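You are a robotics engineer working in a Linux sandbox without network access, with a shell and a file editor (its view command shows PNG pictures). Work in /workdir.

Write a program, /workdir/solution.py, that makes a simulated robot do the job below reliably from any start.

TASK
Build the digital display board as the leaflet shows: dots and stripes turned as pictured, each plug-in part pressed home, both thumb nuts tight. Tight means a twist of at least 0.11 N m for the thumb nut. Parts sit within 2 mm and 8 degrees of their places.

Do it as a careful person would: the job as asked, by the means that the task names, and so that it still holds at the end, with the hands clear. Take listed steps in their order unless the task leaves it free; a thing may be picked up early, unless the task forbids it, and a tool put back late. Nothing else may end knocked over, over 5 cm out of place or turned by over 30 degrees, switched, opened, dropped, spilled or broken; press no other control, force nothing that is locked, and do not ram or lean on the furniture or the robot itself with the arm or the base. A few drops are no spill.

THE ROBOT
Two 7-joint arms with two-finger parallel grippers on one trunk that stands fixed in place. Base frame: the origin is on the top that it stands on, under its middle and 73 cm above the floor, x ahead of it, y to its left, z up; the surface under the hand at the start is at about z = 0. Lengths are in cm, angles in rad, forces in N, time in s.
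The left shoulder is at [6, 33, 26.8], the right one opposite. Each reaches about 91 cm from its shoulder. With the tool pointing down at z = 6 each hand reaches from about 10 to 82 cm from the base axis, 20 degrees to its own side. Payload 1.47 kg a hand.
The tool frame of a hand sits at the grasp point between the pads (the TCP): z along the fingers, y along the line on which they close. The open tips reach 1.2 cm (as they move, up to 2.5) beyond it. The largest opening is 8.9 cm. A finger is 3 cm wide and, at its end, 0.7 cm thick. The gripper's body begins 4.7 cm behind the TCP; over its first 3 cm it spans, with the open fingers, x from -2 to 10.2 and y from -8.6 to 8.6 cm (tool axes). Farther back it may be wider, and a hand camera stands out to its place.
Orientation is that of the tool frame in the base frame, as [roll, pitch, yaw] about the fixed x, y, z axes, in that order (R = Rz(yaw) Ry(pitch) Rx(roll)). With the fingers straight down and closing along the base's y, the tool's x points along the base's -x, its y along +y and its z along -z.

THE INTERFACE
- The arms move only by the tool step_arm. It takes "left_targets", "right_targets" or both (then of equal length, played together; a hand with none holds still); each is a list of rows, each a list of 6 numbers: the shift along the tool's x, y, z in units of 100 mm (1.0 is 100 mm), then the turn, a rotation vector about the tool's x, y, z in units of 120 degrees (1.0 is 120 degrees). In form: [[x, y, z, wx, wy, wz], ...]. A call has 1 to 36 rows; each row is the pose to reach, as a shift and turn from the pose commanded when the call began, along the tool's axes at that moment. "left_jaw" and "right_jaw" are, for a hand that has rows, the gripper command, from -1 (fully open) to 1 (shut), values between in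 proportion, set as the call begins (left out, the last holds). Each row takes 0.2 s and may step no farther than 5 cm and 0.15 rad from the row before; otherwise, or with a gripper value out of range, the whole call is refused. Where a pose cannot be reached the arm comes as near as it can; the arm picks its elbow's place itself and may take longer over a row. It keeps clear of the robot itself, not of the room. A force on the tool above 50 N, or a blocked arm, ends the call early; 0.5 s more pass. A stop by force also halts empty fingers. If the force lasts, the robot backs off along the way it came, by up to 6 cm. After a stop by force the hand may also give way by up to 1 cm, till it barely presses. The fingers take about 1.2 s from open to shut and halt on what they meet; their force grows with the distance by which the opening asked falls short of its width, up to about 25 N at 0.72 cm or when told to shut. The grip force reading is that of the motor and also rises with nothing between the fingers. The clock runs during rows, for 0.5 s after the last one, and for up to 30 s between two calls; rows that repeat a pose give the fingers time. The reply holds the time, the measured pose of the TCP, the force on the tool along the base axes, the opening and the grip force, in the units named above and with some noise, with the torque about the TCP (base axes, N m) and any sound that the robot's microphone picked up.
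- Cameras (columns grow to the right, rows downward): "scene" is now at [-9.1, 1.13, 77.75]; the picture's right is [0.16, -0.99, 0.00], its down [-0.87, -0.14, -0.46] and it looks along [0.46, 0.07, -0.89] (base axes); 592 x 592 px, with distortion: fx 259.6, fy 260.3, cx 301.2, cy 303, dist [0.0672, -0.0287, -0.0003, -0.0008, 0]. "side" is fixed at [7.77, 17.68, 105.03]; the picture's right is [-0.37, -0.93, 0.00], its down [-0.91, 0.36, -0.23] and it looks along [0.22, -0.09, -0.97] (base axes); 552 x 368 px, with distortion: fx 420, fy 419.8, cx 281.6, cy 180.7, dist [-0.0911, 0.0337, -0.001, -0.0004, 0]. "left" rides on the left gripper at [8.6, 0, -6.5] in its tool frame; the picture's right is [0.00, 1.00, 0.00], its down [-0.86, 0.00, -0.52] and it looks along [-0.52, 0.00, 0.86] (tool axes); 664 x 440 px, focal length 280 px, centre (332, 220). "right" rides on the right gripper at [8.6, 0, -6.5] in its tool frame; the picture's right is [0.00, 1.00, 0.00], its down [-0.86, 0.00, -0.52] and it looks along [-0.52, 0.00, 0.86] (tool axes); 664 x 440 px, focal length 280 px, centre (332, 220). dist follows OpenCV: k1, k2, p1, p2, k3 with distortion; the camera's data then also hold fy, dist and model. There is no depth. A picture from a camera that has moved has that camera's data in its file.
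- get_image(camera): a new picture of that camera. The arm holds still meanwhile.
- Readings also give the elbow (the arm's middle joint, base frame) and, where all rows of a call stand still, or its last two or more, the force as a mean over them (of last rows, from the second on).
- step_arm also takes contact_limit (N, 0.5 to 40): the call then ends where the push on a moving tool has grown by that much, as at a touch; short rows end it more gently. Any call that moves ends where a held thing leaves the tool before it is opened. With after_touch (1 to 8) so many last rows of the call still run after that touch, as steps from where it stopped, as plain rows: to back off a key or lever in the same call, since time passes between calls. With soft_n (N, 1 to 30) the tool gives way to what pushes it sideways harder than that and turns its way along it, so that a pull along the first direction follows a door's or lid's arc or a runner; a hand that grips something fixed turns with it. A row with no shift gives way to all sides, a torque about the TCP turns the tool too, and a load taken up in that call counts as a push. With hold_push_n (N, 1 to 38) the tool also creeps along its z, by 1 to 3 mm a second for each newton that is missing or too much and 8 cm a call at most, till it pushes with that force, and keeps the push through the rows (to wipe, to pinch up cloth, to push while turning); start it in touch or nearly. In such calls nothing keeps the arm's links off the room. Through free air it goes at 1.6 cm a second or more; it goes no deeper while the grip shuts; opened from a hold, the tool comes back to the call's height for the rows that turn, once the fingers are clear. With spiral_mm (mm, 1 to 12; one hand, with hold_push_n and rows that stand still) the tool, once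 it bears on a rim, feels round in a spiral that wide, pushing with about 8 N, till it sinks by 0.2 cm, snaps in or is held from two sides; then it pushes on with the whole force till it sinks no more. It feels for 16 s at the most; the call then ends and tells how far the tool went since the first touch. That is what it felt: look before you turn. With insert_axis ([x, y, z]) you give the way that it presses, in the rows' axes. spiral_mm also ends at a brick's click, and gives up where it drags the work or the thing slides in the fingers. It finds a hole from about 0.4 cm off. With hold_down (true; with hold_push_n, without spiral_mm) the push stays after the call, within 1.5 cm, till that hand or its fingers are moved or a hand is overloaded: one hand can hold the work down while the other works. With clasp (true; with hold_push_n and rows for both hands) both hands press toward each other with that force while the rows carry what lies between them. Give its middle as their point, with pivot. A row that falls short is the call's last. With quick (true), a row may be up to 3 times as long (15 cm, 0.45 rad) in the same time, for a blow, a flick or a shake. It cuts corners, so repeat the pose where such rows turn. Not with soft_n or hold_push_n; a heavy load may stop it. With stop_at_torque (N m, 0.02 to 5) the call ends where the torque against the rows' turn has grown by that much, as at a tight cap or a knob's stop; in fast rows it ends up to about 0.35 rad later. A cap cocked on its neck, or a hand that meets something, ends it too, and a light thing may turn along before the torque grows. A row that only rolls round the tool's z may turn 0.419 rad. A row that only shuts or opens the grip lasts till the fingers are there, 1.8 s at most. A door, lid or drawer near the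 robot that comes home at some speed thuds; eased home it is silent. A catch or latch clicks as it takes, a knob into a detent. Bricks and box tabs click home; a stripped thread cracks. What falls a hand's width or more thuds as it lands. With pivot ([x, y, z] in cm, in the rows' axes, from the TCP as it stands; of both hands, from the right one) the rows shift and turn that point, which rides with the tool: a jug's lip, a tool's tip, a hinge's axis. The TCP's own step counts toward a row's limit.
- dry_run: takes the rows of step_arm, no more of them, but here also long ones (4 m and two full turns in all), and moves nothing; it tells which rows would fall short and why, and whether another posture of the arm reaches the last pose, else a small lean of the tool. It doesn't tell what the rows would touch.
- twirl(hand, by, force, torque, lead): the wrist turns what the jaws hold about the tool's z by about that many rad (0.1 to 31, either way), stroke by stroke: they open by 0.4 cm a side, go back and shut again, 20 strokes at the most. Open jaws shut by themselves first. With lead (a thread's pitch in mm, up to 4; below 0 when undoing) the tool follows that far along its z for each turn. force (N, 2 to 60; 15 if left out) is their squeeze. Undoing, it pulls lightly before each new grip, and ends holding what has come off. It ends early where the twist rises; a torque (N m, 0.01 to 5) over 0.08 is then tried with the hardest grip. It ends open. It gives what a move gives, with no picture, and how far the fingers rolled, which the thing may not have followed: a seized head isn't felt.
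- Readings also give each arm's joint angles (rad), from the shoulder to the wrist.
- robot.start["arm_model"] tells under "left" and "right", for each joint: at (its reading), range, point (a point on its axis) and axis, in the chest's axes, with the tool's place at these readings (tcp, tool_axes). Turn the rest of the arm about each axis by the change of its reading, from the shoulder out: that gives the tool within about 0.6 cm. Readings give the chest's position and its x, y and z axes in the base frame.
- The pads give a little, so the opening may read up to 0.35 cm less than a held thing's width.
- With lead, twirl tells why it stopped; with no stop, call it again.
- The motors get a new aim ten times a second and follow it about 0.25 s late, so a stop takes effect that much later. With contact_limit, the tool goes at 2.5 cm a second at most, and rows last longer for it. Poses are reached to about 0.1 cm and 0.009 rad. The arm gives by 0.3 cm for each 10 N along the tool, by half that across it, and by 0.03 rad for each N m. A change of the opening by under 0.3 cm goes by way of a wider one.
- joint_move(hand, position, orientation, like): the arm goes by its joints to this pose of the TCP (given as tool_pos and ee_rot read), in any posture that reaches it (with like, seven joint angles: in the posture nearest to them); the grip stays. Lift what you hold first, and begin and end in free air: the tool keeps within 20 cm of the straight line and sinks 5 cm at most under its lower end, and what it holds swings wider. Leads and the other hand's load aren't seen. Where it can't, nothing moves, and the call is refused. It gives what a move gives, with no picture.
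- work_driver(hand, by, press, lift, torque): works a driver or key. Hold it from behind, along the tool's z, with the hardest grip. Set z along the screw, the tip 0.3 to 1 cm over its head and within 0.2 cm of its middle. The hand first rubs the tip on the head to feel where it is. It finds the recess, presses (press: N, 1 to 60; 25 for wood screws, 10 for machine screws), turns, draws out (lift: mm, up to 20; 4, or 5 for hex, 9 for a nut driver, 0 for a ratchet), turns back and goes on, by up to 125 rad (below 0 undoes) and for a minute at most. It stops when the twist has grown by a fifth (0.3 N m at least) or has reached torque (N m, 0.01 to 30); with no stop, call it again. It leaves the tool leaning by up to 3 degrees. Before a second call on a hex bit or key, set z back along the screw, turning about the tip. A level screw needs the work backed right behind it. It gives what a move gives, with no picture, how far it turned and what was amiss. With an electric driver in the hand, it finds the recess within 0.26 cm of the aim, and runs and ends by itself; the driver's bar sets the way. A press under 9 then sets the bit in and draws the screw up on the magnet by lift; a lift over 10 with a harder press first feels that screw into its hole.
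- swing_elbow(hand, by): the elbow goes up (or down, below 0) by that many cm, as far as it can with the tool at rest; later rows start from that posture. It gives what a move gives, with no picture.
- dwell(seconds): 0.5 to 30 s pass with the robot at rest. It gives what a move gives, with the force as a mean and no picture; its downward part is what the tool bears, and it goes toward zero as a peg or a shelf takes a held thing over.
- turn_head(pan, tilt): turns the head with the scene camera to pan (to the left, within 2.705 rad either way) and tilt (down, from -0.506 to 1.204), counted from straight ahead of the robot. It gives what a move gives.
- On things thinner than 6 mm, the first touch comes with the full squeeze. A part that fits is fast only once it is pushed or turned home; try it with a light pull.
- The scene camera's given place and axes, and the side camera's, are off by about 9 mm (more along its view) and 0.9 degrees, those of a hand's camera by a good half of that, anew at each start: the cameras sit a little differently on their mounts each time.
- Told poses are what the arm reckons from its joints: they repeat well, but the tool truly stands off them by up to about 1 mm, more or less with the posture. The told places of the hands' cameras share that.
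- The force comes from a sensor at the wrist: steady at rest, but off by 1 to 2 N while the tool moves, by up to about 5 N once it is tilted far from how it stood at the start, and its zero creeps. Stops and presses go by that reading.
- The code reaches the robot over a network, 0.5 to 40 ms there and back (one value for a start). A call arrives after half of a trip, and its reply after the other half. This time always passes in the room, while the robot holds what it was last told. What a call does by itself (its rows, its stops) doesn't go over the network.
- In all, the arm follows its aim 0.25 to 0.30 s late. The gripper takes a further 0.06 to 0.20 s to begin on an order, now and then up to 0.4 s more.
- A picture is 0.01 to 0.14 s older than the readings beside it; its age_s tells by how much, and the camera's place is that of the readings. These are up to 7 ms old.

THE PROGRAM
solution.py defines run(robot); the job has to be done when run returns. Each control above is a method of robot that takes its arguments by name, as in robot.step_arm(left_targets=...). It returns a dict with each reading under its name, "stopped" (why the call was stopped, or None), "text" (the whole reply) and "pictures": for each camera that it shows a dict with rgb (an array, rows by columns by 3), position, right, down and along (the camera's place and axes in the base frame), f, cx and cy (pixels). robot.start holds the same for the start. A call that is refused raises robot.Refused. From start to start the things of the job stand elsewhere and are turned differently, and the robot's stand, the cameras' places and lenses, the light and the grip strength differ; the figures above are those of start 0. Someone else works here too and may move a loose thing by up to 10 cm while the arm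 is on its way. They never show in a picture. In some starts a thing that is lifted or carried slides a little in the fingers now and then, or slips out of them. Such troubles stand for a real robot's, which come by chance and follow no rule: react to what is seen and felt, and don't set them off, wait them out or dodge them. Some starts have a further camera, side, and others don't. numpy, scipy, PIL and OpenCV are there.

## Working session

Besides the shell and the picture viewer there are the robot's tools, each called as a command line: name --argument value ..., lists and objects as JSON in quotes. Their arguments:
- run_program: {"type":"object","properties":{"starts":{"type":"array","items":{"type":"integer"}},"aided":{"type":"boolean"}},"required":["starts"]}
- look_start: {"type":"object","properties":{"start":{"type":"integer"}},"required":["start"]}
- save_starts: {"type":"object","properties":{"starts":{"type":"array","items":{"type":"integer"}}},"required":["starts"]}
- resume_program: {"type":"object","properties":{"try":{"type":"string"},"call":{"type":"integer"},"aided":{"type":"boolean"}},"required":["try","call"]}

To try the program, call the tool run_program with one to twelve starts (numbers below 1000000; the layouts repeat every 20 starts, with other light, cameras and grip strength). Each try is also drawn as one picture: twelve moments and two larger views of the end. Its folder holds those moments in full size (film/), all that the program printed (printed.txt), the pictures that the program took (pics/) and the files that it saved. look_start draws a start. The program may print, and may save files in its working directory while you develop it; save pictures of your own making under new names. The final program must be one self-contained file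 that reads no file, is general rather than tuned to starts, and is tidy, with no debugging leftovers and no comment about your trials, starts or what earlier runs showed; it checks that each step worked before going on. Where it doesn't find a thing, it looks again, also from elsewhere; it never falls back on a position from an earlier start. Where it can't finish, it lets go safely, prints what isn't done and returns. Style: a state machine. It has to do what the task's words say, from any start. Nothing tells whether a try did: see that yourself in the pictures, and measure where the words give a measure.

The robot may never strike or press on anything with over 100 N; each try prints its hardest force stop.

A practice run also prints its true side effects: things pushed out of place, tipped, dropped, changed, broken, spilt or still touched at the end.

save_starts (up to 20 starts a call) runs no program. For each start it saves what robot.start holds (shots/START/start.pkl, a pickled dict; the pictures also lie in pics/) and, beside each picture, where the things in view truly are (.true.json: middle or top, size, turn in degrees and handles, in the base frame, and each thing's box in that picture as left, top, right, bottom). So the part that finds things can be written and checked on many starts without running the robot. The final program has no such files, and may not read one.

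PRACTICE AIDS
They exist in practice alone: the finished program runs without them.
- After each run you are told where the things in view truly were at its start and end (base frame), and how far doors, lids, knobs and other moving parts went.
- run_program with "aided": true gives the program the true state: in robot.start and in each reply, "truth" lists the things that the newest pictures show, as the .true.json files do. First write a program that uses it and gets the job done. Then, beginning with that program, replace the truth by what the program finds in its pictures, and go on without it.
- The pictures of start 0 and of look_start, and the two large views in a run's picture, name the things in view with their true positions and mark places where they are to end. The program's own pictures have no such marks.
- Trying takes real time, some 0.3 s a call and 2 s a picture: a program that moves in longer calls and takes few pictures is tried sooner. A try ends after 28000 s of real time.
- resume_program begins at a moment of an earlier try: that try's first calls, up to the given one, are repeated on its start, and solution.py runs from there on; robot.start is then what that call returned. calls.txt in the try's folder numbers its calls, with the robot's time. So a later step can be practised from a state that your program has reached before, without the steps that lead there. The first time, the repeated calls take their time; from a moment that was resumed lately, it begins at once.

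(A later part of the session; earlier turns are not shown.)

```bash
cd /workdir && cat src/l_job.py
```

```text
# ----------------------------------------------------------------------------
# The job, as a state machine
# ----------------------------------------------------------------------------

MOST_SETBACKS, MOST_MOVES, MOST_PUT_DOWNS = 16, 16, 3
NUT_TORQUE, THREAD_PITCH = 0.16, 0.07


class State(Enum):
    FIND_BOARD = auto()
    CALIBRATE = auto()
    SURVEY = auto()
    CHOOSE = auto()
    SEARCH = auto()
    INSPECT = auto()
    PLAN = auto()
    DRAG = auto()
    PICK = auto()
    SHOW = auto()
    SET_DOWN = auto()
    SEAT = auto()
    VERIFY = auto()
    PRESS = auto()
    TIGHTEN = auto()
    FINAL_CHECK = auto()
    RECOVER = auto()
    FINISH = auto()
    DONE = auto()


class Job:
    """Each state is the method of its name, which does one step, checks it and gives the next state."""

    def __init__(self, robot):
        self.rig = Rig(robot)
        self.arms = list(self.rig.arms.values())
        self.table = None
        self.board_views = {}
        self.seat = self.part = self.move = None
        self.views, self.hints = [], []
        self.setbacks = self.moves = self.put_downs = 0
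        self.snapped = self.pressed = False
        self.tight, self.checked = set(), set()

    def run(self, state=State.FIND_BOARD):
        while state is not State.DONE:
            state = self.step(state)

    def step(self, state):
        try:
            return getattr(self, f"on_{state.name.lower()}")()
        except (Trouble, self.rig.robot.Refused) as trouble:
            print(f"{self.seat.label if self.seat else 'setting up'}: {trouble}")
            self.setbacks += 1
            if isinstance(trouble, Slipped):
                self.hints.append(trouble.place)
            if state is State.FINISH:
                return State.DONE
            return State.RECOVER if self.setbacks < MOST_SETBACKS + MOST_PUT_DOWNS + 2 else State.FINISH

    # -- helpers

    def park(self, arm):
        y = min(39, self.table.board[1, 3] + 38) if arm.name == "left" else -42
        arm.park([pose([x, y, 26], downward(side)) for x in (26, 30) for side in (-30, 0, 30)])

    def use(self, arm):
        """Only one arm at a time is out over the table."""
        if arm.other.out:
            self.park(arm.other)
        self.rig.busy = arm
        return arm

    def look_at(self, point, arm=None, side=None, **how):
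        """Views of a point by the given arm, or else by the handier one."""
        def distance(candidate):
            return np.linalg.norm(point - candidate.chain.shoulder) - 12 * (candidate is self.rig.busy)

        arm = arm or min(self.arms, key=distance)
        try:
            return look_at(self.use(arm), point, side, **how)
        except NoWay:
            return look_at(self.use(arm.other), point, side, **how)

    def update_room(self):
        board = self.table.board[:3, 3]
        anywhere = [pose([board[0] + 14, y, 0]) for y in (-42, 0, 42)]
        self.rig.room = room_shape(board, [self.table.fixtures[LEAFLET]] if LEAFLET in self.table.fixtures else anywhere)
        self.rig.relief = self.table.relief()

    def place_of(self, seat):
        return self.table.board @ seat.place

    def stands_in_seat(self, part):
        shift, turn = misfit(part, self.place_of(self.seat))
        return part.kind is self.seat.kind and np.hypot(*shift[:2]) < 0.3 and shift[2] < self.seat.entry and turn < 20

    def check_board(self, views):
        if self.table.adjust_fixture(BOARD, views) < 0.3 and not self.table.follow_fixture(BOARD, views):
            self.hints.append(None)
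            raise Trouble("the board is not where it was")

    # -- getting to know the table

    def on_find_board(self):
        board = rough_board(self.rig.robot.start["pictures"].values())
        for pan, tilt in ((0, 1.0), (0.6, 1.0), (-0.6, 1.0), (0, 0.6)):
            if board is None:
                self.rig.call("turn_head", pan=pan, tilt=tilt)
                board = rough_board([self.rig.robot.get_image(camera="scene")["pictures"]["scene"]])
        if board is None:
            raise Trouble("the board is not in sight")
        self.table = Table(board)
        self.update_room()
        self.rig.busy = self.rig.arms["right"]
        return State.CALIBRATE

    def on_calibrate(self):
        """Learn how a hand's camera sits, from four sides over the board."""
        arm = self.use(next(arm for arm in self.arms if arm not in self.board_views))
        place = self.table.board[:3, 3] + 10.5 * Z
        postures = arm.best_postures([pose(place, downward(0))])[0]
        if not len(postures):
            raise NoWay(f"the {arm.name} arm does not reach the board")
        sense = np.sign(arm.chain.frames(postures[:1])[0, 6, 2, :3] @ arm.chain.axes[6])
        sides = sorted(np.arange(0, 360, 90) + 35 * self.setbacks, key=lambda side: wrap(np.degrees(postures[0, 6]) + sense * side))
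        views = []
        for side in sides:
            with suppress(NoWay):
                arm.travel(pose(place, downward(side)), width=FULL_OPENING * (side != sides[-1]))
                arm.stay(2)
                views.append(arm.look())
        if len(views) < 3:
            raise NoWay(f"the {arm.name} hand can't turn over the board")
        for view in views:
            view.develop()
            view.expect([])
        board = self.table.board if self.board_views else seek(views, BOARD, range(-120, -59, 5))[0]
        board, share = calibrate(arm.camera, views, board)
        note("calibrated", round(share, 2), board[:2, 3].round(2), round(heading(board[:3, 0]), 2), np.median(arm.camera.casts, axis=0).round(2))
        if share < 0.45:
            arm.camera.error = np.eye(4)
            raise Trouble(f"the {arm.name} camera does not make out the board")
        self.table.fixtures[BOARD] = board
        self.board_views[arm] = views + self.sweep(arm)
        return State.SURVEY if len(self.board_views) == 2 else State.CALIBRATE

    def sweep(self, arm):
        """Views of the arm's half of the table."""
        x, y = self.table.board[:2, 3] + RANDOM.uniform(-3, 3, 2) * (self.seat is not None)
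        views = []
        for ahead, aside in ((11, 7), (11, 22), (11, 37), (-11, 37), (-11, 22), (-11, 7)):
            point = [max(17, x + ahead), y + (aside if arm.name == "left" else -aside), 0]
            with suppress(NoWay):
                arm.travel_to_any([[looking(point, 22, side, 25, 6)] for side in (-120, -90, -60, 60, 90, 120)], width=0)
                views.append(arm.look())
        return views

    def on_survey(self):
        """Map the whole table anew."""
        views = []
        for arm in sorted(self.arms, key=lambda arm: arm is not self.rig.busy):
            views += self.board_views[arm] or self.sweep(self.use(arm))
            self.board_views[arm] = []
        self.table.map(views)
        self.update_room()
        return State.CHOOSE

    # -- finding the next part

    def on_choose(self):
        seat = next((seat for seat in SEATS if seat not in self.table.seated or (seat.kind.name == "nut" and seat not in self.tight)), None)
        if seat is not self.seat:
            self.seat, self.setbacks, self.moves, self.pressed = seat, 0, 0, False
        if seat is None:
            return State.FINAL_CHECK
        if self.setbacks >= MOST_SETBACKS:
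            return State.FINISH
        if seat in self.table.seated:
            return State.TIGHTEN
        parts = [part for part in self.table.loose if part.kind is seat.kind]
        parts = [part for part in parts if part.belief > SURE] or parts
        if not parts or self.hints:
            return State.SEARCH
        self.update_room()
        moves = [Planner(self.rig, self.table, part).to_seat(seat, self.arms) for part in parts]
        self.part, self.move = min(zip(parts, moves), key=lambda pair: pair[1].cost if pair[1] else MOST_COST + 1 / pair[0].belief)
        return State.INSPECT

    def on_search(self):
        """Look where something went missing, then closer at doubtful parts, then everywhere."""
        if self.hints:
            point = self.hints.pop()
            if point is None:
                return State.SURVEY
            views = self.look_at(point * [1, 1, 0], close=False)
            self.table.find_missing(views, plan_round(point, 14, 14))
            return State.CHOOSE
        doubtful = self.table.doubtful()
        if doubtful:
            self.part, self.move = doubtful[0], None
            return State.INSPECT
        self.hints.append(None)
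        self.setbacks += 2
        raise Trouble(f"no {self.seat.kind.name} is in sight")

    def on_inspect(self):
        """Look closely at the part and at what lies next to it."""
        table, point = self.table, self.part.middle
        side = heading((self.move.start @ self.move.hold)[:3, 0]) if self.move else None
        self.views = self.look_at(point, self.move and self.move.arm, side, facing=self.part.telling_sides())
        for shape, _ in around(table.fixtures.items(), point, 2):
            if shape is not LEAFLET:
                table.adjust_fixture(shape, self.views)
        neighbours = [part for part in table.loose if part is not self.part and np.linalg.norm(part.middle - point) < 4.5]
        self.part = table.review(self.views, self.part, afresh=True)
        if not self.part:
            self.hints.append(point)
            self.setbacks += 0.5
            return State.CHOOSE
        for part in neighbours:
            table.review(self.views, part)
        table.find_parts(self.views, plan_round(point, 5, 5))
        return State.PLAN if self.part.kind is self.seat.kind else State.CHOOSE

    def on_plan(self):
        """Find a way to the seat; failing that, make room."""
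        self.update_room()
        self.moves += 1
        if self.moves > MOST_MOVES:
            return State.FINISH
        if self.stands_in_seat(self.part) and not self.pressed:
            self.table.loose.remove(self.part)
            self.snapped = False
            return State.VERIFY
        self.move = Planner(self.rig, self.table, self.part).next_move(self.seat, self.arms, FAIR_COST + 3 * (self.moves - 1))
        if self.move:
            return State.PICK
        points = np.array([self.part.middle, self.place_of(self.seat)[:3, 3]])
        gaps = {part: part.kind.shape.distance(apply(inv(part.pose), points)).min() for part in self.table.loose if part is not self.part}
        for part in sorted(gaps, key=gaps.get):
            self.move = gaps[part] < 4 and Planner(self.rig, self.table, part).aside(self.arms)
            if self.move:
                self.part = part
                return State.PICK
        self.move = Planner(self.rig, self.table, self.part).drag(self.arms)
        if not self.move:
            raise Trouble("there is no way to take hold of the part")
        return State.DRAG

    # -- moving it

    def on_drag(self):
        """Where the fingers don't fit round a part, a fingertip on top of it draws it clear."""
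        move, arm = self.move, self.use(self.move.arm)
        start, goal = move.start @ move.hold, move.goal @ move.hold
        arm.approach(shifted(start, 0.6 * Z), [start, goal], 0)
        sink(arm, arm.aim, 0.8, 2)
        arm.follow([arm.aim] * 4 + through([arm.aim, shifted(arm.aim, (goal - start)[:3, 3])], 0.15), rest=1, hold_push_n=3)
        arm.aim = arm.pose
        arm.glide(shifted(arm.aim, 0.5 * Z), shifted(arm.aim, 2.5 * Z), step=0.3, rest=1)
        self.part.pose, self.move = shifted(move.start, 0.75 * (goal - start)[:3, 3]), None
        return State.INSPECT

    def on_pick(self):
        move, kind, arm = self.move, self.part.kind, self.use(self.move.arm)
        grasp = move.start @ move.hold
        arm.approach(shifted(grasp, HOVER * way_out(grasp)), [grasp], move.width + 2 * move.gap)
        arm.stay(3)
        view, unloaded = arm.look(), arm.force[2]
        start = self.table.track(self.part, move.start, view, [other for other in self.views if other.camera is view.camera])
        if start is None:
            self.setbacks += 1
            return State.INSPECT if self.setbacks < MOST_SETBACKS else State.RECOVER
        grasp, move.start = start @ move.hold, start
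        arm.glide(shifted(grasp, 1.5 * way_out(grasp)), grasp, step=0.3, rest=1, contact_limit=4)
        if np.linalg.norm(arm.pose[:3, 3] - grasp[:3, 3]) > 0.3:
            raise Trouble("the fingers met something on their way down")
        arm.stay(2, width=0)
        if not arm.holds(move.width):
            raise Trouble(f"the fingers shut to {arm.opening:.1f} cm instead of {move.width:.1f}")
        move.hold = move.hold @ pose((inv(grasp) @ arm.pose)[:3, 3] * [1, 0, 1])
        arm.held, arm.held_width = (kind, inv(move.hold)), move.width
        on_board = BOARD.distance(apply(inv(self.table.board), self.part.middle)) < 2 and self.part.middle[2] > PCB_TOP
        plugged, trial = kind.pins and start[2, 2] > 0.8 and start[2, 3] > 0.6, 0.55 if on_board else 1.2
        stuck = (on_board or plugged) and not lift_off(arm, trial, unloaded)
        if stuck and not (plugged and pry(arm, apply(start, PIN * Z), trial, unloaded)):
            let_go(arm)
            self.pressed = False
            raise Trouble("the part is stuck fast")
        self.table.loose.remove(self.part)
        self.put_downs = 0
        arm.glide(shifted(arm.aim, 1.0 * Z), shifted(arm.aim, 2.5 * Z), step=0.5)
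        if stuck:
            raise Trouble("the part had to be pried loose, and needs a new grip")
        return State.SET_DOWN if not move.seats else State.SHOW if kind.round and kind.pins else State.SEAT

    def on_show(self):
        """A round part may sit turned in the fingers: let the other hand's camera see how its pins stand."""
        move, arm, kind = self.move, self.move.arm, self.part.kind
        views = show_foot(arm, move.hold, kind.spins == 1)
        self.use(arm)
        turn = turn_in_hand(views, kind, arm.pose @ inv(move.hold), arm)
        if turn is None:
            raise Trouble("the pins don't show where they should be")
        move.start, move.hold = move.start @ pose(R=rot(Z, turn)), pose(R=rot(Z, -turn)) @ move.hold
        arm.held = kind, inv(move.hold)
        onward = Planner(self.rig, self.table, self.part).carry_on(move, self.seat)
        if not onward:
            raise Trouble("the pins point the wrong way for this grip")
        self.move = onward
        return State.SEAT

    def on_set_down(self):
        move, arm, kind = self.move, self.move.arm, self.part.kind
        T, back = move.goal @ move.hold, move.goal is move.start
        arm.approach(shifted(T, 1.3 * Z), [T])
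        drop = 0 if back else apply(move.goal, kind.shape.corners)[:, 2].min()
        sink(arm, arm.aim, arm.aim[2, 3] - T[2, 3] + 0.1 * (drop < 0.1), 2)
        self.table.loose.append(replace(self.part, pose=shifted(move.goal, -drop * Z), leaning=back and self.part.leaning, inspected=False))
        let_go(arm, move.gap if back else WIDE_GAP)
        return State.CHOOSE

    def on_seat(self):
        """Lower the part into its seat, feel for the seat if it stands on the rim, and push it home."""
        move, arm, seat = self.move, self.move.arm, self.seat
        tool = inv(self.table.board) @ move.goal @ move.hold
        lift = max(0.0, (apply(inv(self.table.board) @ move.goal, seat.kind.middle) - apply(seat.place, seat.kind.middle))[2])
        above = seat.entry - lift + 0.3
        arm.approach(shifted(self.table.board @ tool, (above + 0.3) * Z), [self.table.board @ tool])
        self.check_board([arm.look()])
        home = self.table.board @ tool
        arm.glide(shifted(home, above * Z), step=0.3, rest=4)
        snaps, unloaded = self.rig.snaps, arm.force[2]

        def short():
            return arm.pose[2, 3] - home[2, 3]

        def entered():
            return self.rig.snaps > snaps or (short() < np.clip(above - 0.62, 0.2, 0.6) and np.hypot(*(arm.pose - home)[:2, 3]) < 0.5)

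        force = min(seat.push, FIRST_PUSH)
        sink(arm, arm.aim, above + (0 if lift > 0.1 else 0.15 + GIVE * force), force)
        note("push", round(short(), 2), self.rig.snaps > snaps)
        if not entered():
            feel_for_hole(arm, seat.push)
            note("spiral", round(short(), 2), (arm.pose - home)[:2, 3].round(2), self.rig.snaps > snaps)
        elif seat.snaps and self.rig.snaps == snaps:
            sink(arm, arm.aim, arm.aim[2, 3] - home[2, 3] + 0.25 + GIVE * seat.push, seat.push)
            note("push on", round(short(), 2), self.rig.snaps > snaps)
        if not entered() and lift_off(arm, 0.6, unloaded):
            raise Trouble("the part does not go in")
        self.snapped, self.pressed = self.rig.snaps > snaps, False
        let_go(arm)
        return State.VERIFY

    def on_verify(self):
        """See that the part is in its seat. Where neither a snap nor the picture tells that it is home, it is pressed."""
        seat, table, arm, place = self.seat, self.table, self.rig.busy, self.place_of(self.seat)
        middle = apply(place, seat.kind.middle)
        views = [arm.look()]
        self.check_board(views)
        if turned_round(views, seat.kind, place):
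            table.loose.append(Part(seat.kind, place @ seat.kind.turned(rot(Z, 180)), match=SURE, share=1))
            raise Trouble("the part is in its seat the wrong way round")
        shown = self.snapped or table.shows(views, seat.kind, self.place_of(seat))
        if not shown:
            views, known = self.look_at(middle, arm), list(table.loose)
            self.check_board(views)
            shown = table.shows(views, seat.kind, self.place_of(seat))
        if not shown:
            table.find_parts(views, plan_round(middle, 7, 7))
            found = [part for part in table.loose if part not in known and part.kind is seat.kind]
            if any(not self.stands_in_seat(part) for part in found):
                raise Trouble("the part lies beside its seat")
            table.loose = [part for part in table.loose if part not in found]
            shown = any(abs(misfit(part, place)[0][2]) < 0.15 for part in found)
        if not shown or (seat.snaps and not self.snapped):
            return State.PRESS
        table.seated[seat] = seat.place
        return State.CHOOSE

    def on_press(self):
        """Push the part home with the shut fingertips, which also tell how high it stands."""
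        seat, place, relief = self.seat, self.place_of(self.seat), self.table.relief()
        top = np.r_[apply(place, seat.kind.middle)[:2], apply(place, seat.kind.shape.corners)[:, 2].max() + fingertip(0)]
        tools = [pose(top, downward(side)) for side in range(0, 360, 30)]
        options = [(crowding(T[:3, :3], [top], 0, 0, relief, self.rig.room)[0] + arm.reach_cost(T) + 3 * (arm is not self.rig.busy), arm, T)
                   for arm in self.arms for T in tools]
        cost, arm, T = min(options, key=lambda option: option[0])
        self.pressed = True
        self.hints.append(top)
        if not np.isfinite(cost):
            raise NoWay("there is no room to press the part")
        above, force = seat.entry + 0.4, seat.push + 4
        self.use(arm).approach(shifted(T, above * Z), [T], 0)
        sink(arm, arm.aim, above + 0.15 + GIVE * force, force)
        proud = arm.pose[2, 3] - T[2, 3]
        note("press", round(proud, 2))
        arm.glide(shifted(arm.aim, 2.5 * Z), rest=1)
        if abs(proud) > 0.2:
            raise Trouble("the part does not go home" if proud > 0 else "the part is not in its seat")
        self.hints.pop()
        self.table.seated[seat] = seat.place
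        return State.CHOOSE

    def on_tighten(self):
        """Turn a nut down until the twist at the wrist rises to the torque asked for."""
        seat, table, kind = self.seat, self.table, self.seat.kind
        width, foot = kind.size[0], table.seated[seat][2, 3]

        def tool(R):
            return pose(self.place_of(seat)[:3, 3] * [1, 1, 0] + (foot + 0.17 + fingertip(width)) * Z, R)

        options = [(arm.reach_cost(tool(downward(side))) + (arm is not self.rig.busy), arm, side) for arm in self.arms for side in range(0, 360, 45)]
        _, arm, side = min(options, key=lambda option: option[0])
        self.use(arm).approach(shifted(tool(downward(side)), HOVER * Z), [tool(downward(side))], width + 1.0)
        self.check_board([arm.look()])
        for _ in range(5):
            T = tool(downward(heading(arm.pose[:3, 0])))
            arm.glide(T, step=0.3, rest=1, contact_limit=5)
            if np.linalg.norm(arm.pose[:3, 3] - T[:3, 3]) > 0.3:
                raise Trouble("the fingers met something beside the nut")
            reply = self.rig.call("twirl", hand=arm.name, by=31, lead=10 * THREAD_PITCH, torque=NUT_TORQUE)
            arm.aim = arm.pose
            rolled = re.search(r"fingers rolled: (-?[\d.]+)", reply["text"])
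            foot = max(TIGHT_NUT, foot - (abs(float(rolled[1])) if rolled else 0) * THREAD_PITCH / (2 * np.pi))
            table.seated[seat] = shifted(seat.place, (foot - seat.place[2, 3]) * Z)
            if reply["stopped"]:
                break
        arm.glide(shifted(arm.aim, 3 * Z), step=0.7, rest=1)
        views = [arm.look()]
        self.check_board(views)
        down = shifted(seat.place, (TIGHT_NUT - seat.place[2, 3]) * Z)
        del table.seated[seat]
        seen = table.shows(views, kind, table.board @ down)
        table.seated[seat] = down if seen else shifted(seat.place, (foot - seat.place[2, 3]) * Z)
        if "torque" not in (reply["stopped"] or "") or not seen:
            raise Trouble(f"the nut is not tight yet ({reply['stopped']})")
        self.tight.add(seat)
        return State.CHOOSE

    def on_final_check(self):
        """Look over the board once more. A part in the open that doesn't show in its seat is checked again."""
        table = self.table
        views = self.look_at(apply(table.board, [0, -2.5, SOCKET_TOP]))
        self.check_board(views)
        for seat in SEATS:
            if seat not in self.checked and seat.place[1, 3] < 0:
                self.checked.add(seat)
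                del table.seated[seat]
                if not table.shows(views, seat.kind, self.place_of(seat)):
                    self.seat, self.snapped, self.pressed = seat, False, False
                    return State.VERIFY
                table.seated[seat] = seat.place
        return State.FINISH

    # -- when something goes wrong, and at the end

    def on_recover(self):
        """Put down what is held and get clear, then take stock."""
        arm = self.rig.busy
        if arm and arm.other.out and arm.other.parked is not None:
            self.park(arm.other)
        if arm and arm.held and arm.holds(arm.held_width):
            self.put_downs += 1
            onward = self.put_downs <= MOST_PUT_DOWNS and Planner(self.rig, self.table, self.part).carry_on(self.move, None)
            if onward:
                self.move = onward
                return State.SET_DOWN
            self.hints.append(arm.pose[:3, 3])
            sink(arm, arm.aim, arm.headroom(arm.pose) + TALLEST, 2)
        if arm:
            arm.aim = arm.pose
            if arm.held or arm.headroom(arm.pose) < -0.2:
                let_go(arm, rise=1.5)
            arm.rise()
        if self.setbacks >= MOST_SETBACKS:
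            return State.FINISH
        return State.FIND_BOARD if not self.table else State.CALIBRATE if len(self.board_views) < 2 else State.CHOOSE

    def on_finish(self):
        left = [seat.label for seat in SEATS if not self.table or seat not in self.table.seated or (seat.kind.name == "nut" and seat not in self.tight)]
        print("Not done: " + ", ".join(left) if left else "The board is built.")
        arm = self.rig.busy
        if arm and arm.held:
            let_go(arm)
        if arm:
            self.park(arm)
        return State.DONE


def note(*words):
    pass


def run(robot):
    cv2.setNumThreads(1)
    Job(robot).run()
```

```bash
cd /workdir && cat src/k_hand.py
```

```text
# ----------------------------------------------------------------------------
# What a hand does with a part
# ----------------------------------------------------------------------------

HOVER, GIVE = 2.2, 0.035  # how far above a part the hand checks its aim; how far the arm gives for each newton
FIRST_PUSH, PRYING_FORCE, HEAVIEST_PART = 9.0, 15.0, 0.85


def viewpoints(arm, point, side, height, lean, slant, width):
    """Two tool poses whose camera sees a point from about that height, `slant` degrees off the vertical."""
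    T = looking(point, (height - point[2]) / np.cos(np.radians(slant)), side, lean, CAMERA_TILT - lean - slant)
    T = shifted(T, max(0, -arm.headroom(T, width)) * Z)
    return [shifted(T, way * 4.5 * T[:3, 1]) for way in (1, -1)]


def look_at(arm, point, side=None, close=True, facing=()):
    """Two views of what lies round a point; if that can be done, slanted ones of faces with the headings `facing`, or else from `side`."""
    styles = [(12.5, 0, 14), (14, 12, 0), (17, 25, -20)] if close else [(21, 22, 3), (21, 30, -25)]
    width = FULL_OPENING if close else 0
    trials = [(style, range(0, 360, 30)) for style in styles]
    if side is not None:
        trials.insert(0, (styles[0], [side]))
    if facing:
        trials.insert(0, ((12, -8, 38), [face + off for face in facing for off in range(-40, 41, 20)]))
    for style, sides in trials:
        pairs = [viewpoints(arm, point, side, *style, width) for side in sides]
        try:
            way = arm.travel_to_any([sorted(pair, key=lambda T: np.linalg.norm(T[:3, 3] - arm.aim[:3, 3])) for pair in pairs], width)
        except NoWay:
            continue
        first = arm.look()
        arm.travel(way[1])
        return [first, arm.look()]
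    raise NoWay(f"the {arm.name} camera can't get a view of {point.round(0)}")


def sink(arm, start, depth, force):
    """Go straight down from a pose, slowly where things may meet, till the depth or the force is reached."""
    steps, step = [0.0], 0.08 if force > 6 else 0.06
    while steps[-1] < depth:
        steps.append(min(depth, steps[-1] + (0.25 if 0.9 < steps[-1] < depth - 1 else step)))
    arm.follow([shifted(start, -down * Z) for down in steps[1:]], contact_limit=force, rest=1)


def feel_for_hole(arm, force):
    """With the part on a rim, let the hand feel round in a spiral and push on where it sinks."""
    if not arm.stay(2, hold_push_n=force, spiral_mm=4, insert_axis=(-arm.aim[2, :3]).tolist()):
        arm.glide(shifted(arm.aim, 1.2 * Z), rest=2)
        arm.aim = arm.pose


def lift_off(arm, height, unloaded):
    """Lift the held part a little. If something heavier hangs on to it, go back down and tell False."""
    low = arm.aim
    arm.glide(shifted(low, height * Z), step=0.3, rest=4)
    note("load", round(unloaded - arm.force[2], 2))
    if unloaded - arm.force[2] < HEAVIEST_PART:
        return True
    sink(arm, arm.aim, height, 4)
    return False


def pry(arm, foot, height, unloaded):
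    """Rock a stuck part about its foot, so that a fingertip levers its pins out. Tells whether it then lifts off."""
    low = arm.aim
    for axis in low[:3, :2].T:
        for T in nudged(low, foot, [np.r_[0, 0, 0, np.radians(degrees) * axis] for degrees in (25, -25)]):
            if np.isfinite(awkwardness(T[:3, :3]) + arm.strain(arm.joints, through([low, T]))[0]):
                arm.follow(through([low, T], 0.3, 0.06), rest=2, contact_limit=PRYING_FORCE)
                arm.follow(through([arm.aim, low], 0.3, 0.06), rest=2)
        if lift_off(arm, height, unloaded):
            return True
    return False


def let_go(arm, gap=TIGHT_GAP, rise=2.5):
    """Ease off, open the fingers a little and draw them back."""
    if np.linalg.norm(arm.pose[:3, 3] - arm.aim[:3, 3]) > 0.1:
        arm.follow([arm.pose])
    arm.held = None
    arm.stay(2, width=arm.opening + 2 * gap)
    arm.glide(shifted(arm.aim, 1.2 * way_out(arm.aim)), shifted(arm.aim, rise * way_out(arm.aim)), step=0.7, rest=1)


def show_foot(arm, hold, with_sides):
    """Hold a part out with its foot toward the other hand. Gives two views of it from end on, then those of its sides."""
    toward, viewer = np.copysign(90, arm.chain.shoulder[1]), arm.other
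    arm.travel_to_any([[pose([x, 0, 19], rot(X, -toward) @ rot(Z, spin)) @ hold] for x in (30, 36) for spin in range(0, 360, 45)])
    foot = (arm.pose @ inv(hold))[:3, 3]

    def eye(distance, aside, above, roll):
        T = looking(foot, distance, toward + aside, 99 - above, 22)
        return nudged(T, foot, np.r_[0, 0, 0, np.radians(roll) * unit(foot - apply(T, CAMERA_PLACE))])[0]

    for near in (7, 9, 11):
        ways = [[eye(distance, aside, 13, roll) for distance, aside in ((near + 5, 0), (near, -5), (near, 5))] for roll in (0, 45, -45)]
        with suppress(NoWay):
            way = viewer.travel_to_any(ways, FULL_OPENING)
            break
    else:
        raise NoWay("the other hand can't get a view of the pins")
    views = []
    for T in way[1:]:
        viewer.travel(T)
        views.append(viewer.look())
    for aside, above in ((30, 18), (0, 40), (-30, 18)) * with_sides:
        with suppress(NoWay):
            viewer.travel_to_any([[eye(near + 1.5, aside, above, roll)] for roll in (0, 45, -45)])
            views.append(viewer.look())
    viewer.travel(way[0])
    return views


def pin_tips(view, kind, T):
    """From end on the pins are bright spots: by how many degrees and how far they are off the pose T, and how plain they are."""
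    step, turns = 0.02, np.arange(-90, 90)
    grid = step * np.stack(np.meshgrid(*[np.arange(-55, 56)] * 2, [0]), -1)[:, :, 0]
    grey = cv2.remap(np.log(view.rgb.astype(np.float32) + 15).mean(2), view.project(apply(T, grid)).astype(np.float32), None, cv2.INTER_CUBIC)
    spots = cv2.morphologyEx(cv2.GaussianBlur(grey, (0, 0), 1.5), cv2.MORPH_TOPHAT, np.ones((11, 11), np.uint8))
    spots = np.maximum(cv2.GaussianBlur(spots, (0, 0), 1.2) - cv2.GaussianBlur(spots, (0, 0), 4), 0)
    fits = []
    for turn in turns:
        tips = [rot(Z, turn)[:2] @ pin.corners.mean(0) / step for pin in kind.pins]
        fits.append(np.prod([cv2.warpAffine(spots, np.c_[np.eye(2), -tip], spots.shape) for tip in tips], 0) ** (1 / len(tips)))
    fits = fits * np.exp(-np.sum(grid ** 2, 2))
    k, i, j = np.unravel_index(fits.argmax(), fits.shape)
    return turns[k], grid[i, j], fits[k, i, j]


def stripe_shows(views, kind, T, arm):
    """How much speaks for a capacitor's stripe being on the side where the pose T has it."""
    line = np.array([[-kind.half[0], y, z] for y in (-0.06, 0.06) for z in np.linspace(PIN + 0.15, PIN + 0.8 * kind.size[2], 8)])
    line, base = apply(T, line), apply(T, [[0, y, PIN] for y in (-0.3, -0.2, 0.2, 0.3)])
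    fingers, total = Shape(finger_solids(arm.opening)), 0.0
    for view in views:
        pale = np.log(view.smooth.min(2).ravel() + 15.0)
        paler = pale[view.offsets(view.project(line))] - np.median(pale[view.offsets(view.project(base))])
        facing = np.maximum(0, unit(view.eye[:3, 3] - line) @ -T[:3, 0] - 0.2)
        hidden = fingers.hides(apply(inv(arm.pose), line), apply(inv(arm.pose), view.eye[:3, 3]), 0.08)
        total += np.sum(facing * ~hidden * np.clip(paler - 0.5, -0.5, 0.5))
    return total


def turn_in_hand(views, kind, T, arm):
    """By how many degrees a round part that the arm holds is turned from the pose T; None if its pins don't show."""
    turns, shifts, plain = zip(*[pin_tips(view, kind, T) for view in views[:2]])
    note("pins", turns, np.round(shifts, 2).tolist(), np.round(plain, 2))
    apart = wrap(turns[1] - turns[0], 180)
    if max(plain) < 0.17 or (abs(apart) > 10 and max(plain) < 1.5 * min(plain)):
        return None
    turn = turns[np.argmax(plain)] if abs(apart) > 10 else turns[0] + apart / 2
    if kind.spins == 1:
        here, opposite = (stripe_shows(views, kind, T @ pose(shifts[np.argmax(plain)], rot(Z, turn + side)), arm) for side in (0, 180))
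        note("stripe", round(here, 1), round(opposite, 1))
        turn += 180 * (opposite > here + 0.5)
    return turn
```

```bash
cd /workdir && for s in 62 63 64 65 66 69 70 73 74 75 77 79; do echo "== $s"; grep -n '^!!' runs/029_start$s/log.txt | cut -c1-130 | awk -F'!!' '{print $2}' | uniq -c | head -40; done
```

```text
== 62
      1  brown capacitor: the right arm finds no free way to [ 21.3 -16.7   8.1]
      2  brown capacitor: the pins point the wrong way for this grip
      1  brown capacitor: the pins don't show where they should be
      2  blue capacitor: the pins don't show where they should be
      1  Not done: blue capacitor, buzzer, relay, fuse, cell, red cap, yellow cap, left spacer, right spacer, pane, left nut, right
== 63
      1  short chip: the left arm did not take its posture: stopped (left hand): the arm was blocked (forearm on something outside);
      1  short chip: the left arm did not get through: stopped in row 2 (left hand): the arm was blocked (forearm on something outsi
      1  short chip: the left arm did not get through: stopped in row 1 (left hand): the arm was blocked (forearm on something outsi
      1  brown capacitor: the pins don't show where they should be
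      1  brown capacitor: the fingers met something on their way down
      1  brown capacitor: the pins point the wrong way for this grip
      1  buzzer: the pins point the wrong way for this grip
      4  red cap: the part does not go in
      1  red cap: the part lies beside its seat
     10  red cap: the part does not go in
      1  Not done: red cap, yellow cap, left spacer, right spacer, pane, left nut, right nut
== 64
      1  brown capacitor: the pins don't show where they should be
      4  blue capacitor: the pins don't show where they should be
      1  The board is built.
== 65
      1  brown capacitor: the pins don't show where they should be
      1  cell: the right arm finds no free way to [28.5 -1.3  8.4]
      1  The board is built.
== 66
      1  buzzer: the pins point the wrong way for this grip
      1  The board is built.
== 69
      2  digit 4: the left arm finds no free way to [18.4 22.3  7.2]
      2  colon: the part slipped out of the fingers
      1  brown capacitor: the pins point the wrong way for this grip
      1  buzzer: the pins point the wrong way for this grip
      1  red cap: the part slipped out of the fingers
      5  red cap: no red cap is in sight
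      1  Not done: red cap, yellow cap, left spacer, right spacer, pane, left nut, right nut
== 70
      1  colon: the fingers shut to 0.0 cm instead of 3.4
      2  blue capacitor: the pins don't show where they should be
      1  buzzer: the pins point the wrong way for this grip
      1  The board is built.
== 73
      1  long chip: the fingers shut to 0.0 cm instead of 1.5
      1  blue capacitor: the pins point the wrong way for this grip
      1  buzzer: the pins point the wrong way for this grip
      1  right nut: the right arm did not get through: it fell short
      1  right nut: the right arm finds no free way to [  8.3 -43.5   7.7]
      2  right nut: the part slipped out of the fingers
     12  right nut: the nut is not tight yet (None)
      1  Not done: right nut
== 74
      1  digit 2: the part slipped out of the fingers
      1  digit 4: the part lies beside its seat
      1  buzzer: the pins point the wrong way for this grip
      1  left spacer: the part slipped out of the fingers
      1  right nut: the right arm finds no free way to [ 14.4 -25.8   7.8]
     20  right nut: the right arm did not get through: it fell short
      1  Not done: right nut
      1  right nut: the right arm did not get through: it fell short
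== 75
      1  brown capacitor: the pins point the wrong way for this grip
      1  buzzer: the pins point the wrong way for this grip
      1  buzzer: the right arm finds no free way to [23.1 -4.2  8.4]
      1  buzzer: the right arm finds no free way to [ 17.1 -15.4   8. ]
      1  buzzer: the right arm finds no free way to [ 16.7 -14.7   8. ]
      1  The board is built.
== 77
      1  digit 3: the part slipped out of the fingers
      1  digit 4: no digit is in sight
      1  brown capacitor: no brown capacitor is in sight
      1  Not done: brown capacitor, blue capacitor, buzzer, relay, fuse, cell, red cap, yellow cap, left spacer, right spacer, pane,
== 79
      1  The board is built.
```

```bash
cd /workdir && for s in 62 63 64 65 66 69 70 73 74 75 77 79; do echo "== $s"; grep -E 'SHOW|  \. pins|  \. stripe|pins don|wrong way' runs/029_start$s/log.txt | cut -c1-150 | awk '/SHOW/{printf "\n%s %s %s ", $1,$5,$6; next} {printf "%s", $0}' | sed 's/np.int64//g; s/  \. / /g; s/!! .*: the pins/ !!/' | cut -c1-190; echo; done
```

```text
== 62

[60] brown capacitor  pins ((-13), (-13)) [[0.02, 0.0, 0.0], [0.0, 0.04, 0.0]] [0.39 0.36] stripe 0.0 -3.1
[78] brown capacitor  pins ((-20), (-20)) [[-0.08, -0.16, 0.0], [-0.02, -0.14, 0.0]] [0.33 0.32] stripe 0.5 -1.8 !! point the wrong way for this grip
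[90] brown capacitor  pins ((20), (20)) [[0.06, 0.02, 0.0], [0.06, 0.04, 0.0]] [0.35 0.29] stripe 0.0 -3.0 !! point the wrong way for this grip
[102] brown capacitor  pins ((-13), (-53)) [[0.06, -0.12, 0.0], [0.42, 0.22, 0.0]] [0.35 0.33] !! don't show where they should be
[124] brown capacitor  pins ((13), (13)) [[0.08, 0.0, 0.0], [0.08, 0.04, 0.0]] [0.42 0.35] stripe 0.0 -1.8
[131] blue capacitor  pins ((-23), (4)) [[-0.42, 0.0, 0.0], [0.04, -0.1, 0.0]] [0.25 0.25] !! don't show where they should be
[250] blue capacitor  pins ((-24), (16)) [[-0.44, 0.02, 0.0], [0.02, -0.02, 0.0]] [0.25 0.28] !! don't show where they should be
cpu 8, 'SURVEY': 

== 63

[61] brown capacitor  pins ((-63), (-6)) [[-0.58, -0.14, 0.0], [-0.08, 0.0, 0.0]] [0.31 0.37] !! don't show where they should be
[73] brown capacitor  pins ((20), (20)) [[-0.02, -0.04, 0.0], [-0.04, -0.04, 0.0]] [0.36 0.27] stripe 1.8 -0.3 !! point the wrong way for this grip
[80] brown capacitor  pins ((0), (0)) [[0.1, 0.08, 0.0], [0.12, 0.1, 0.0]] [0.28 0.32] stripe 1.5 -0.9
[87] blue capacitor  pins ((0), (0)) [[-0.04, 0.06, 0.0], [-0.02, 0.04, 0.0]] [0.25 0.32] stripe 0.0 0.0
[94] buzzer   pins ((33), (35)) [[0.06, -0.04, 0.0], [-0.28, -0.14, 0.0]] [0.44 0.44] !! point the wrong way for this grip
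[101] buzzer   pins ((0), (0)) [[0.06, -0.1, 0.0], [0.04, -0.06, 0.0]] [0.39 0.59]
cpu 9, 'SURVEY': 

== 64

[60] brown capacitor  pins ((-20), (7)) [[-0.4, 0.04, 0.0], [-0.36, -0.08, 0.0]] [0.34 0.36] !! don't show where they should be
[67] brown capacitor  pins ((6), (6)) [[-0.2, -0.02, 0.0], [-0.2, -0.04, 0.0]] [0.29 0.32] stripe 0.7 0.0
[79] blue capacitor  pins ((-72), (0)) [[-0.62, -0.16, 0.0], [0.04, -0.06, 0.0]] [0.27 0.3 ] !! don't show where they should be
[86] blue capacitor  pins ((-71), (0)) [[-0.66, -0.18, 0.0], [0.0, -0.06, 0.0]] [0.24 0.29] !! don't show where they should be
[93] blue capacitor  pins ((-14), (0)) [[-0.46, -0.04, 0.0], [0.06, -0.1, 0.0]] [0.28 0.3 ] !! don't show where they should be
[100] blue capacitor  pins ((-19), (62)) [[-0.4, 0.0, 0.0], [-0.28, -0.34, 0.0]] [0.29 0.28] !! don't show where they should be
[107] blue capacitor  pins ((-4), (-4)) [[-0.02, -0.12, 0.0], [-0.04, -0.1, 0.0]] [0.27 0.22] stripe 1.5 0.0
[114] buzzer   pins ((14), (14)) [[0.0, -0.1, 0.0], [0.0, -0.14, 0.0]] [0.51 0.44]
cpu 8, 'SURVEY': 

== 65

[55] brown capacitor  pins ((7), (-53)) [[0.02, -0.06, 0.0], [0.34, -0.16, 0.0]] [0.3  0.33] !! don't show where they should be
[62] brown capacitor  pins ((0), (0)) [[0.0, -0.28, 0.0], [0.02, -0.26, 0.0]] [0.29 0.33] stripe 1.7 0.0
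[69] blue capacitor  pins ((0), (0)) [[0.16, 0.04, 0.0], [0.18, 0.04, 0.0]] [0.24 0.25] stripe 0.0 -0.7
[76] buzzer   pins ((-20), (-20)) [[0.18, 0.02, 0.0], [0.2, 0.04, 0.0]] [0.41 0.4 ]
cpu 8, 'SURVEY': 

== 66

[60] brown capacitor  pins ((7), (7)) [[-0.02, 0.02, 0.0], [-0.02, -0.02, 0.0]] [0.29 0.32] stripe 0.6 0.0
[67] blue capacitor  pins ((13), (13)) [[0.12, 0.06, 0.0], [0.08, 0.04, 0.0]] [0.28 0.24] stripe 1.3 -0.4
[74] buzzer   pins ((-86), (-86)) [[0.02, -0.02, 0.0], [0.02, 0.0, 0.0]] [0.4  0.47] !! point the wrong way for this grip
[81] buzzer   pins ((0), (0)) [[-0.06, -0.04, 0.0], [-0.04, -0.06, 0.0]] [0.43 0.44]
cpu 8, 'SURVEY': 

== 69

[98] brown capacitor  pins ((13), (13)) [[0.04, -0.02, 0.0], [0.04, -0.02, 0.0]] [0.38 0.33] stripe 1.2 -0.1 !! point the wrong way for this grip
[119] brown capacitor  pins ((6), (6)) [[0.1, 0.0, 0.0], [0.06, 0.0, 0.0]] [0.4  0.34] stripe 0.0 -2.1
[132] blue capacitor  pins ((18), (18)) [[0.02, 0.1, 0.0], [0.02, 0.12, 0.0]] [0.29 0.22] stripe 0.1 0.0
[139] buzzer   pins ((-25), (-27)) [[-0.02, -0.02, 0.0], [-0.02, 0.0, 0.0]] [0.38 0.38] !! point the wrong way for this grip
[146] buzzer   pins ((0), (0)) [[0.12, 0.0, 0.0], [0.12, 0.02, 0.0]] [0.43 0.47]cpu {'FIND_BOARD': 0, 'CALIBRATE': 8, 'SURVEY': 55, 'CHOOSE': 15, 'INSPECT': 30, 'PLAN': 30, 'PICK': 5, 'SEARC

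== 70

[64] brown capacitor  pins ((14), (7)) [[0.0, 0.0, 0.0], [-0.38, -0.1, 0.0]] [0.35 0.29] stripe 1.8 0.0
[71] blue capacitor  pins ((-50), (10)) [[0.0, 0.74, 0.0], [0.0, -0.08, 0.0]] [0.24 0.33] !! don't show where they should be
[78] blue capacitor  pins ((14), (-29)) [[-0.02, -0.06, 0.0], [0.12, 0.48, 0.0]] [0.19 0.22] !! don't show where they should be
[85] blue capacitor  pins ((16), (14)) [[0.04, 0.0, 0.0], [0.06, 0.02, 0.0]] [0.23 0.21] stripe -0.1 -0.9
[92] buzzer   pins ((-47), (-48)) [[0.04, -0.02, 0.0], [0.02, -0.04, 0.0]] [0.41 0.4 ] !! point the wrong way for this grip
[99] buzzer   pins ((0), (0)) [[-0.08, 0.0, 0.0], [-0.08, 0.0, 0.0]] [0.41 0.45]cpu {'FIND_BOARD': 0, 'CALIBRATE': 8, 'SURVEY': 16, 'CHOOSE': 41, 'INSPECT': 18, 'PLAN': 28, 'PICK': 4, 'SEAT'

== 73

[64] brown capacitor  pins ((17), (20)) [[0.0, -0.04, 0.0], [0.0, 0.0, 0.0]] [0.36 0.34] stripe 0.0 -1.1
[76] blue capacitor  pins ((18), (18)) [[-0.06, 0.04, 0.0], [-0.06, 0.02, 0.0]] [0.26 0.24] stripe 0.3 -0.0 !! point the wrong way for this grip
[83] blue capacitor  pins ((19), (19)) [[-0.08, 0.04, 0.0], [-0.1, 0.06, 0.0]] [0.22 0.26] stripe 0.4 -0.1
[90] buzzer   pins ((-39), (-39)) [[0.06, 0.12, 0.0], [0.04, 0.14, 0.0]] [0.47 0.41] !! point the wrong way for this grip
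[97] buzzer   pins ((3), (3)) [[0.1, 0.14, 0.0], [0.12, 0.12, 0.0]] [0.4  0.36]cpu {'FIND_BOARD': 0, 'CALIBRATE': 8, 'SURVEY': 21, 'CHOOSE': 42, 'INSPECT': 20, 'PLAN': 36, 'PICK': 5, 'SEAT':

== 74

[75] brown capacitor  pins ((9), (13)) [[0.18, 0.04, 0.0], [0.16, 0.04, 0.0]] [0.37 0.35] stripe 1.9 -0.2
[82] blue capacitor  pins ((0), (0)) [[0.02, -0.02, 0.0], [0.06, -0.06, 0.0]] [0.31 0.24] stripe 0.0 -1.9
[89] buzzer   pins ((-55), (-55)) [[-0.08, -0.06, 0.0], [-0.06, -0.08, 0.0]] [0.33 0.41] !! point the wrong way for this grip
[96] buzzer   pins ((0), (-2)) [[0.04, -0.04, 0.0], [0.06, -0.04, 0.0]] [0.45 0.37]cpu {'FIND_BOARD': 0, 'CALIBRATE': 8, 'SURVEY': 20, 'CHOOSE': 37, 'INSPECT': 21, 'PLAN': 39, 'PICK': 5, 'SE

== 75

[62] brown capacitor  pins ((-6), (-6)) [[-0.12, -0.02, 0.0], [-0.12, 0.0, 0.0]] [0.32 0.39] stripe 0.0 -2.3 !! point the wrong way for this grip
[69] brown capacitor  pins ((7), (7)) [[0.04, 0.06, 0.0], [0.04, 0.06, 0.0]] [0.31 0.4 ] stripe 0.0 -1.6
[81] blue capacitor  pins ((0), (0)) [[-0.08, -0.04, 0.0], [-0.04, -0.04, 0.0]] [0.27 0.32] stripe 0.0 -1.1
[88] buzzer   pins ((-51), (-51)) [[-0.08, 0.02, 0.0], [-0.06, 0.0, 0.0]] [0.46 0.39] !! point the wrong way for this grip
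[95] buzzer   pins ((-17), (-17)) [[0.02, -0.1, 0.0], [0.0, -0.12, 0.0]] [0.48 0.37]
[107] buzzer   pins ((-17), (-17)) [[0.04, -0.08, 0.0], [0.02, -0.08, 0.0]] [0.43 0.37]cpu {'FIND_BOARD': 0, 'CALIBRATE': 8, 'SURVEY': 21, 'CHOOSE': 37, 'INSPECT': 19, 'PLAN': 37, 'PICK': 5,

== 77

== 79

[66] brown capacitor  pins ((0), (0)) [[-0.1, 0.22, 0.0], [-0.1, 0.22, 0.0]] [0.38 0.33] stripe 1.5 0.0
[78] blue capacitor  pins ((0), (0)) [[-0.12, -0.02, 0.0], [-0.12, -0.02, 0.0]] [0.24 0.38] stripe 0.0 -3.0
[85] buzzer   pins ((42), (42)) [[0.08, 0.02, 0.0], [0.06, 0.02, 0.0]] [0.48 0.43]cpu {'FIND_BOARD': 0, 'CALIBRATE': 8, 'SURVEY': 23, 'CHOOSE': 18, 'INSPECT': 17, 'PLAN': 33, 'PICK': 4, 'SEA
```

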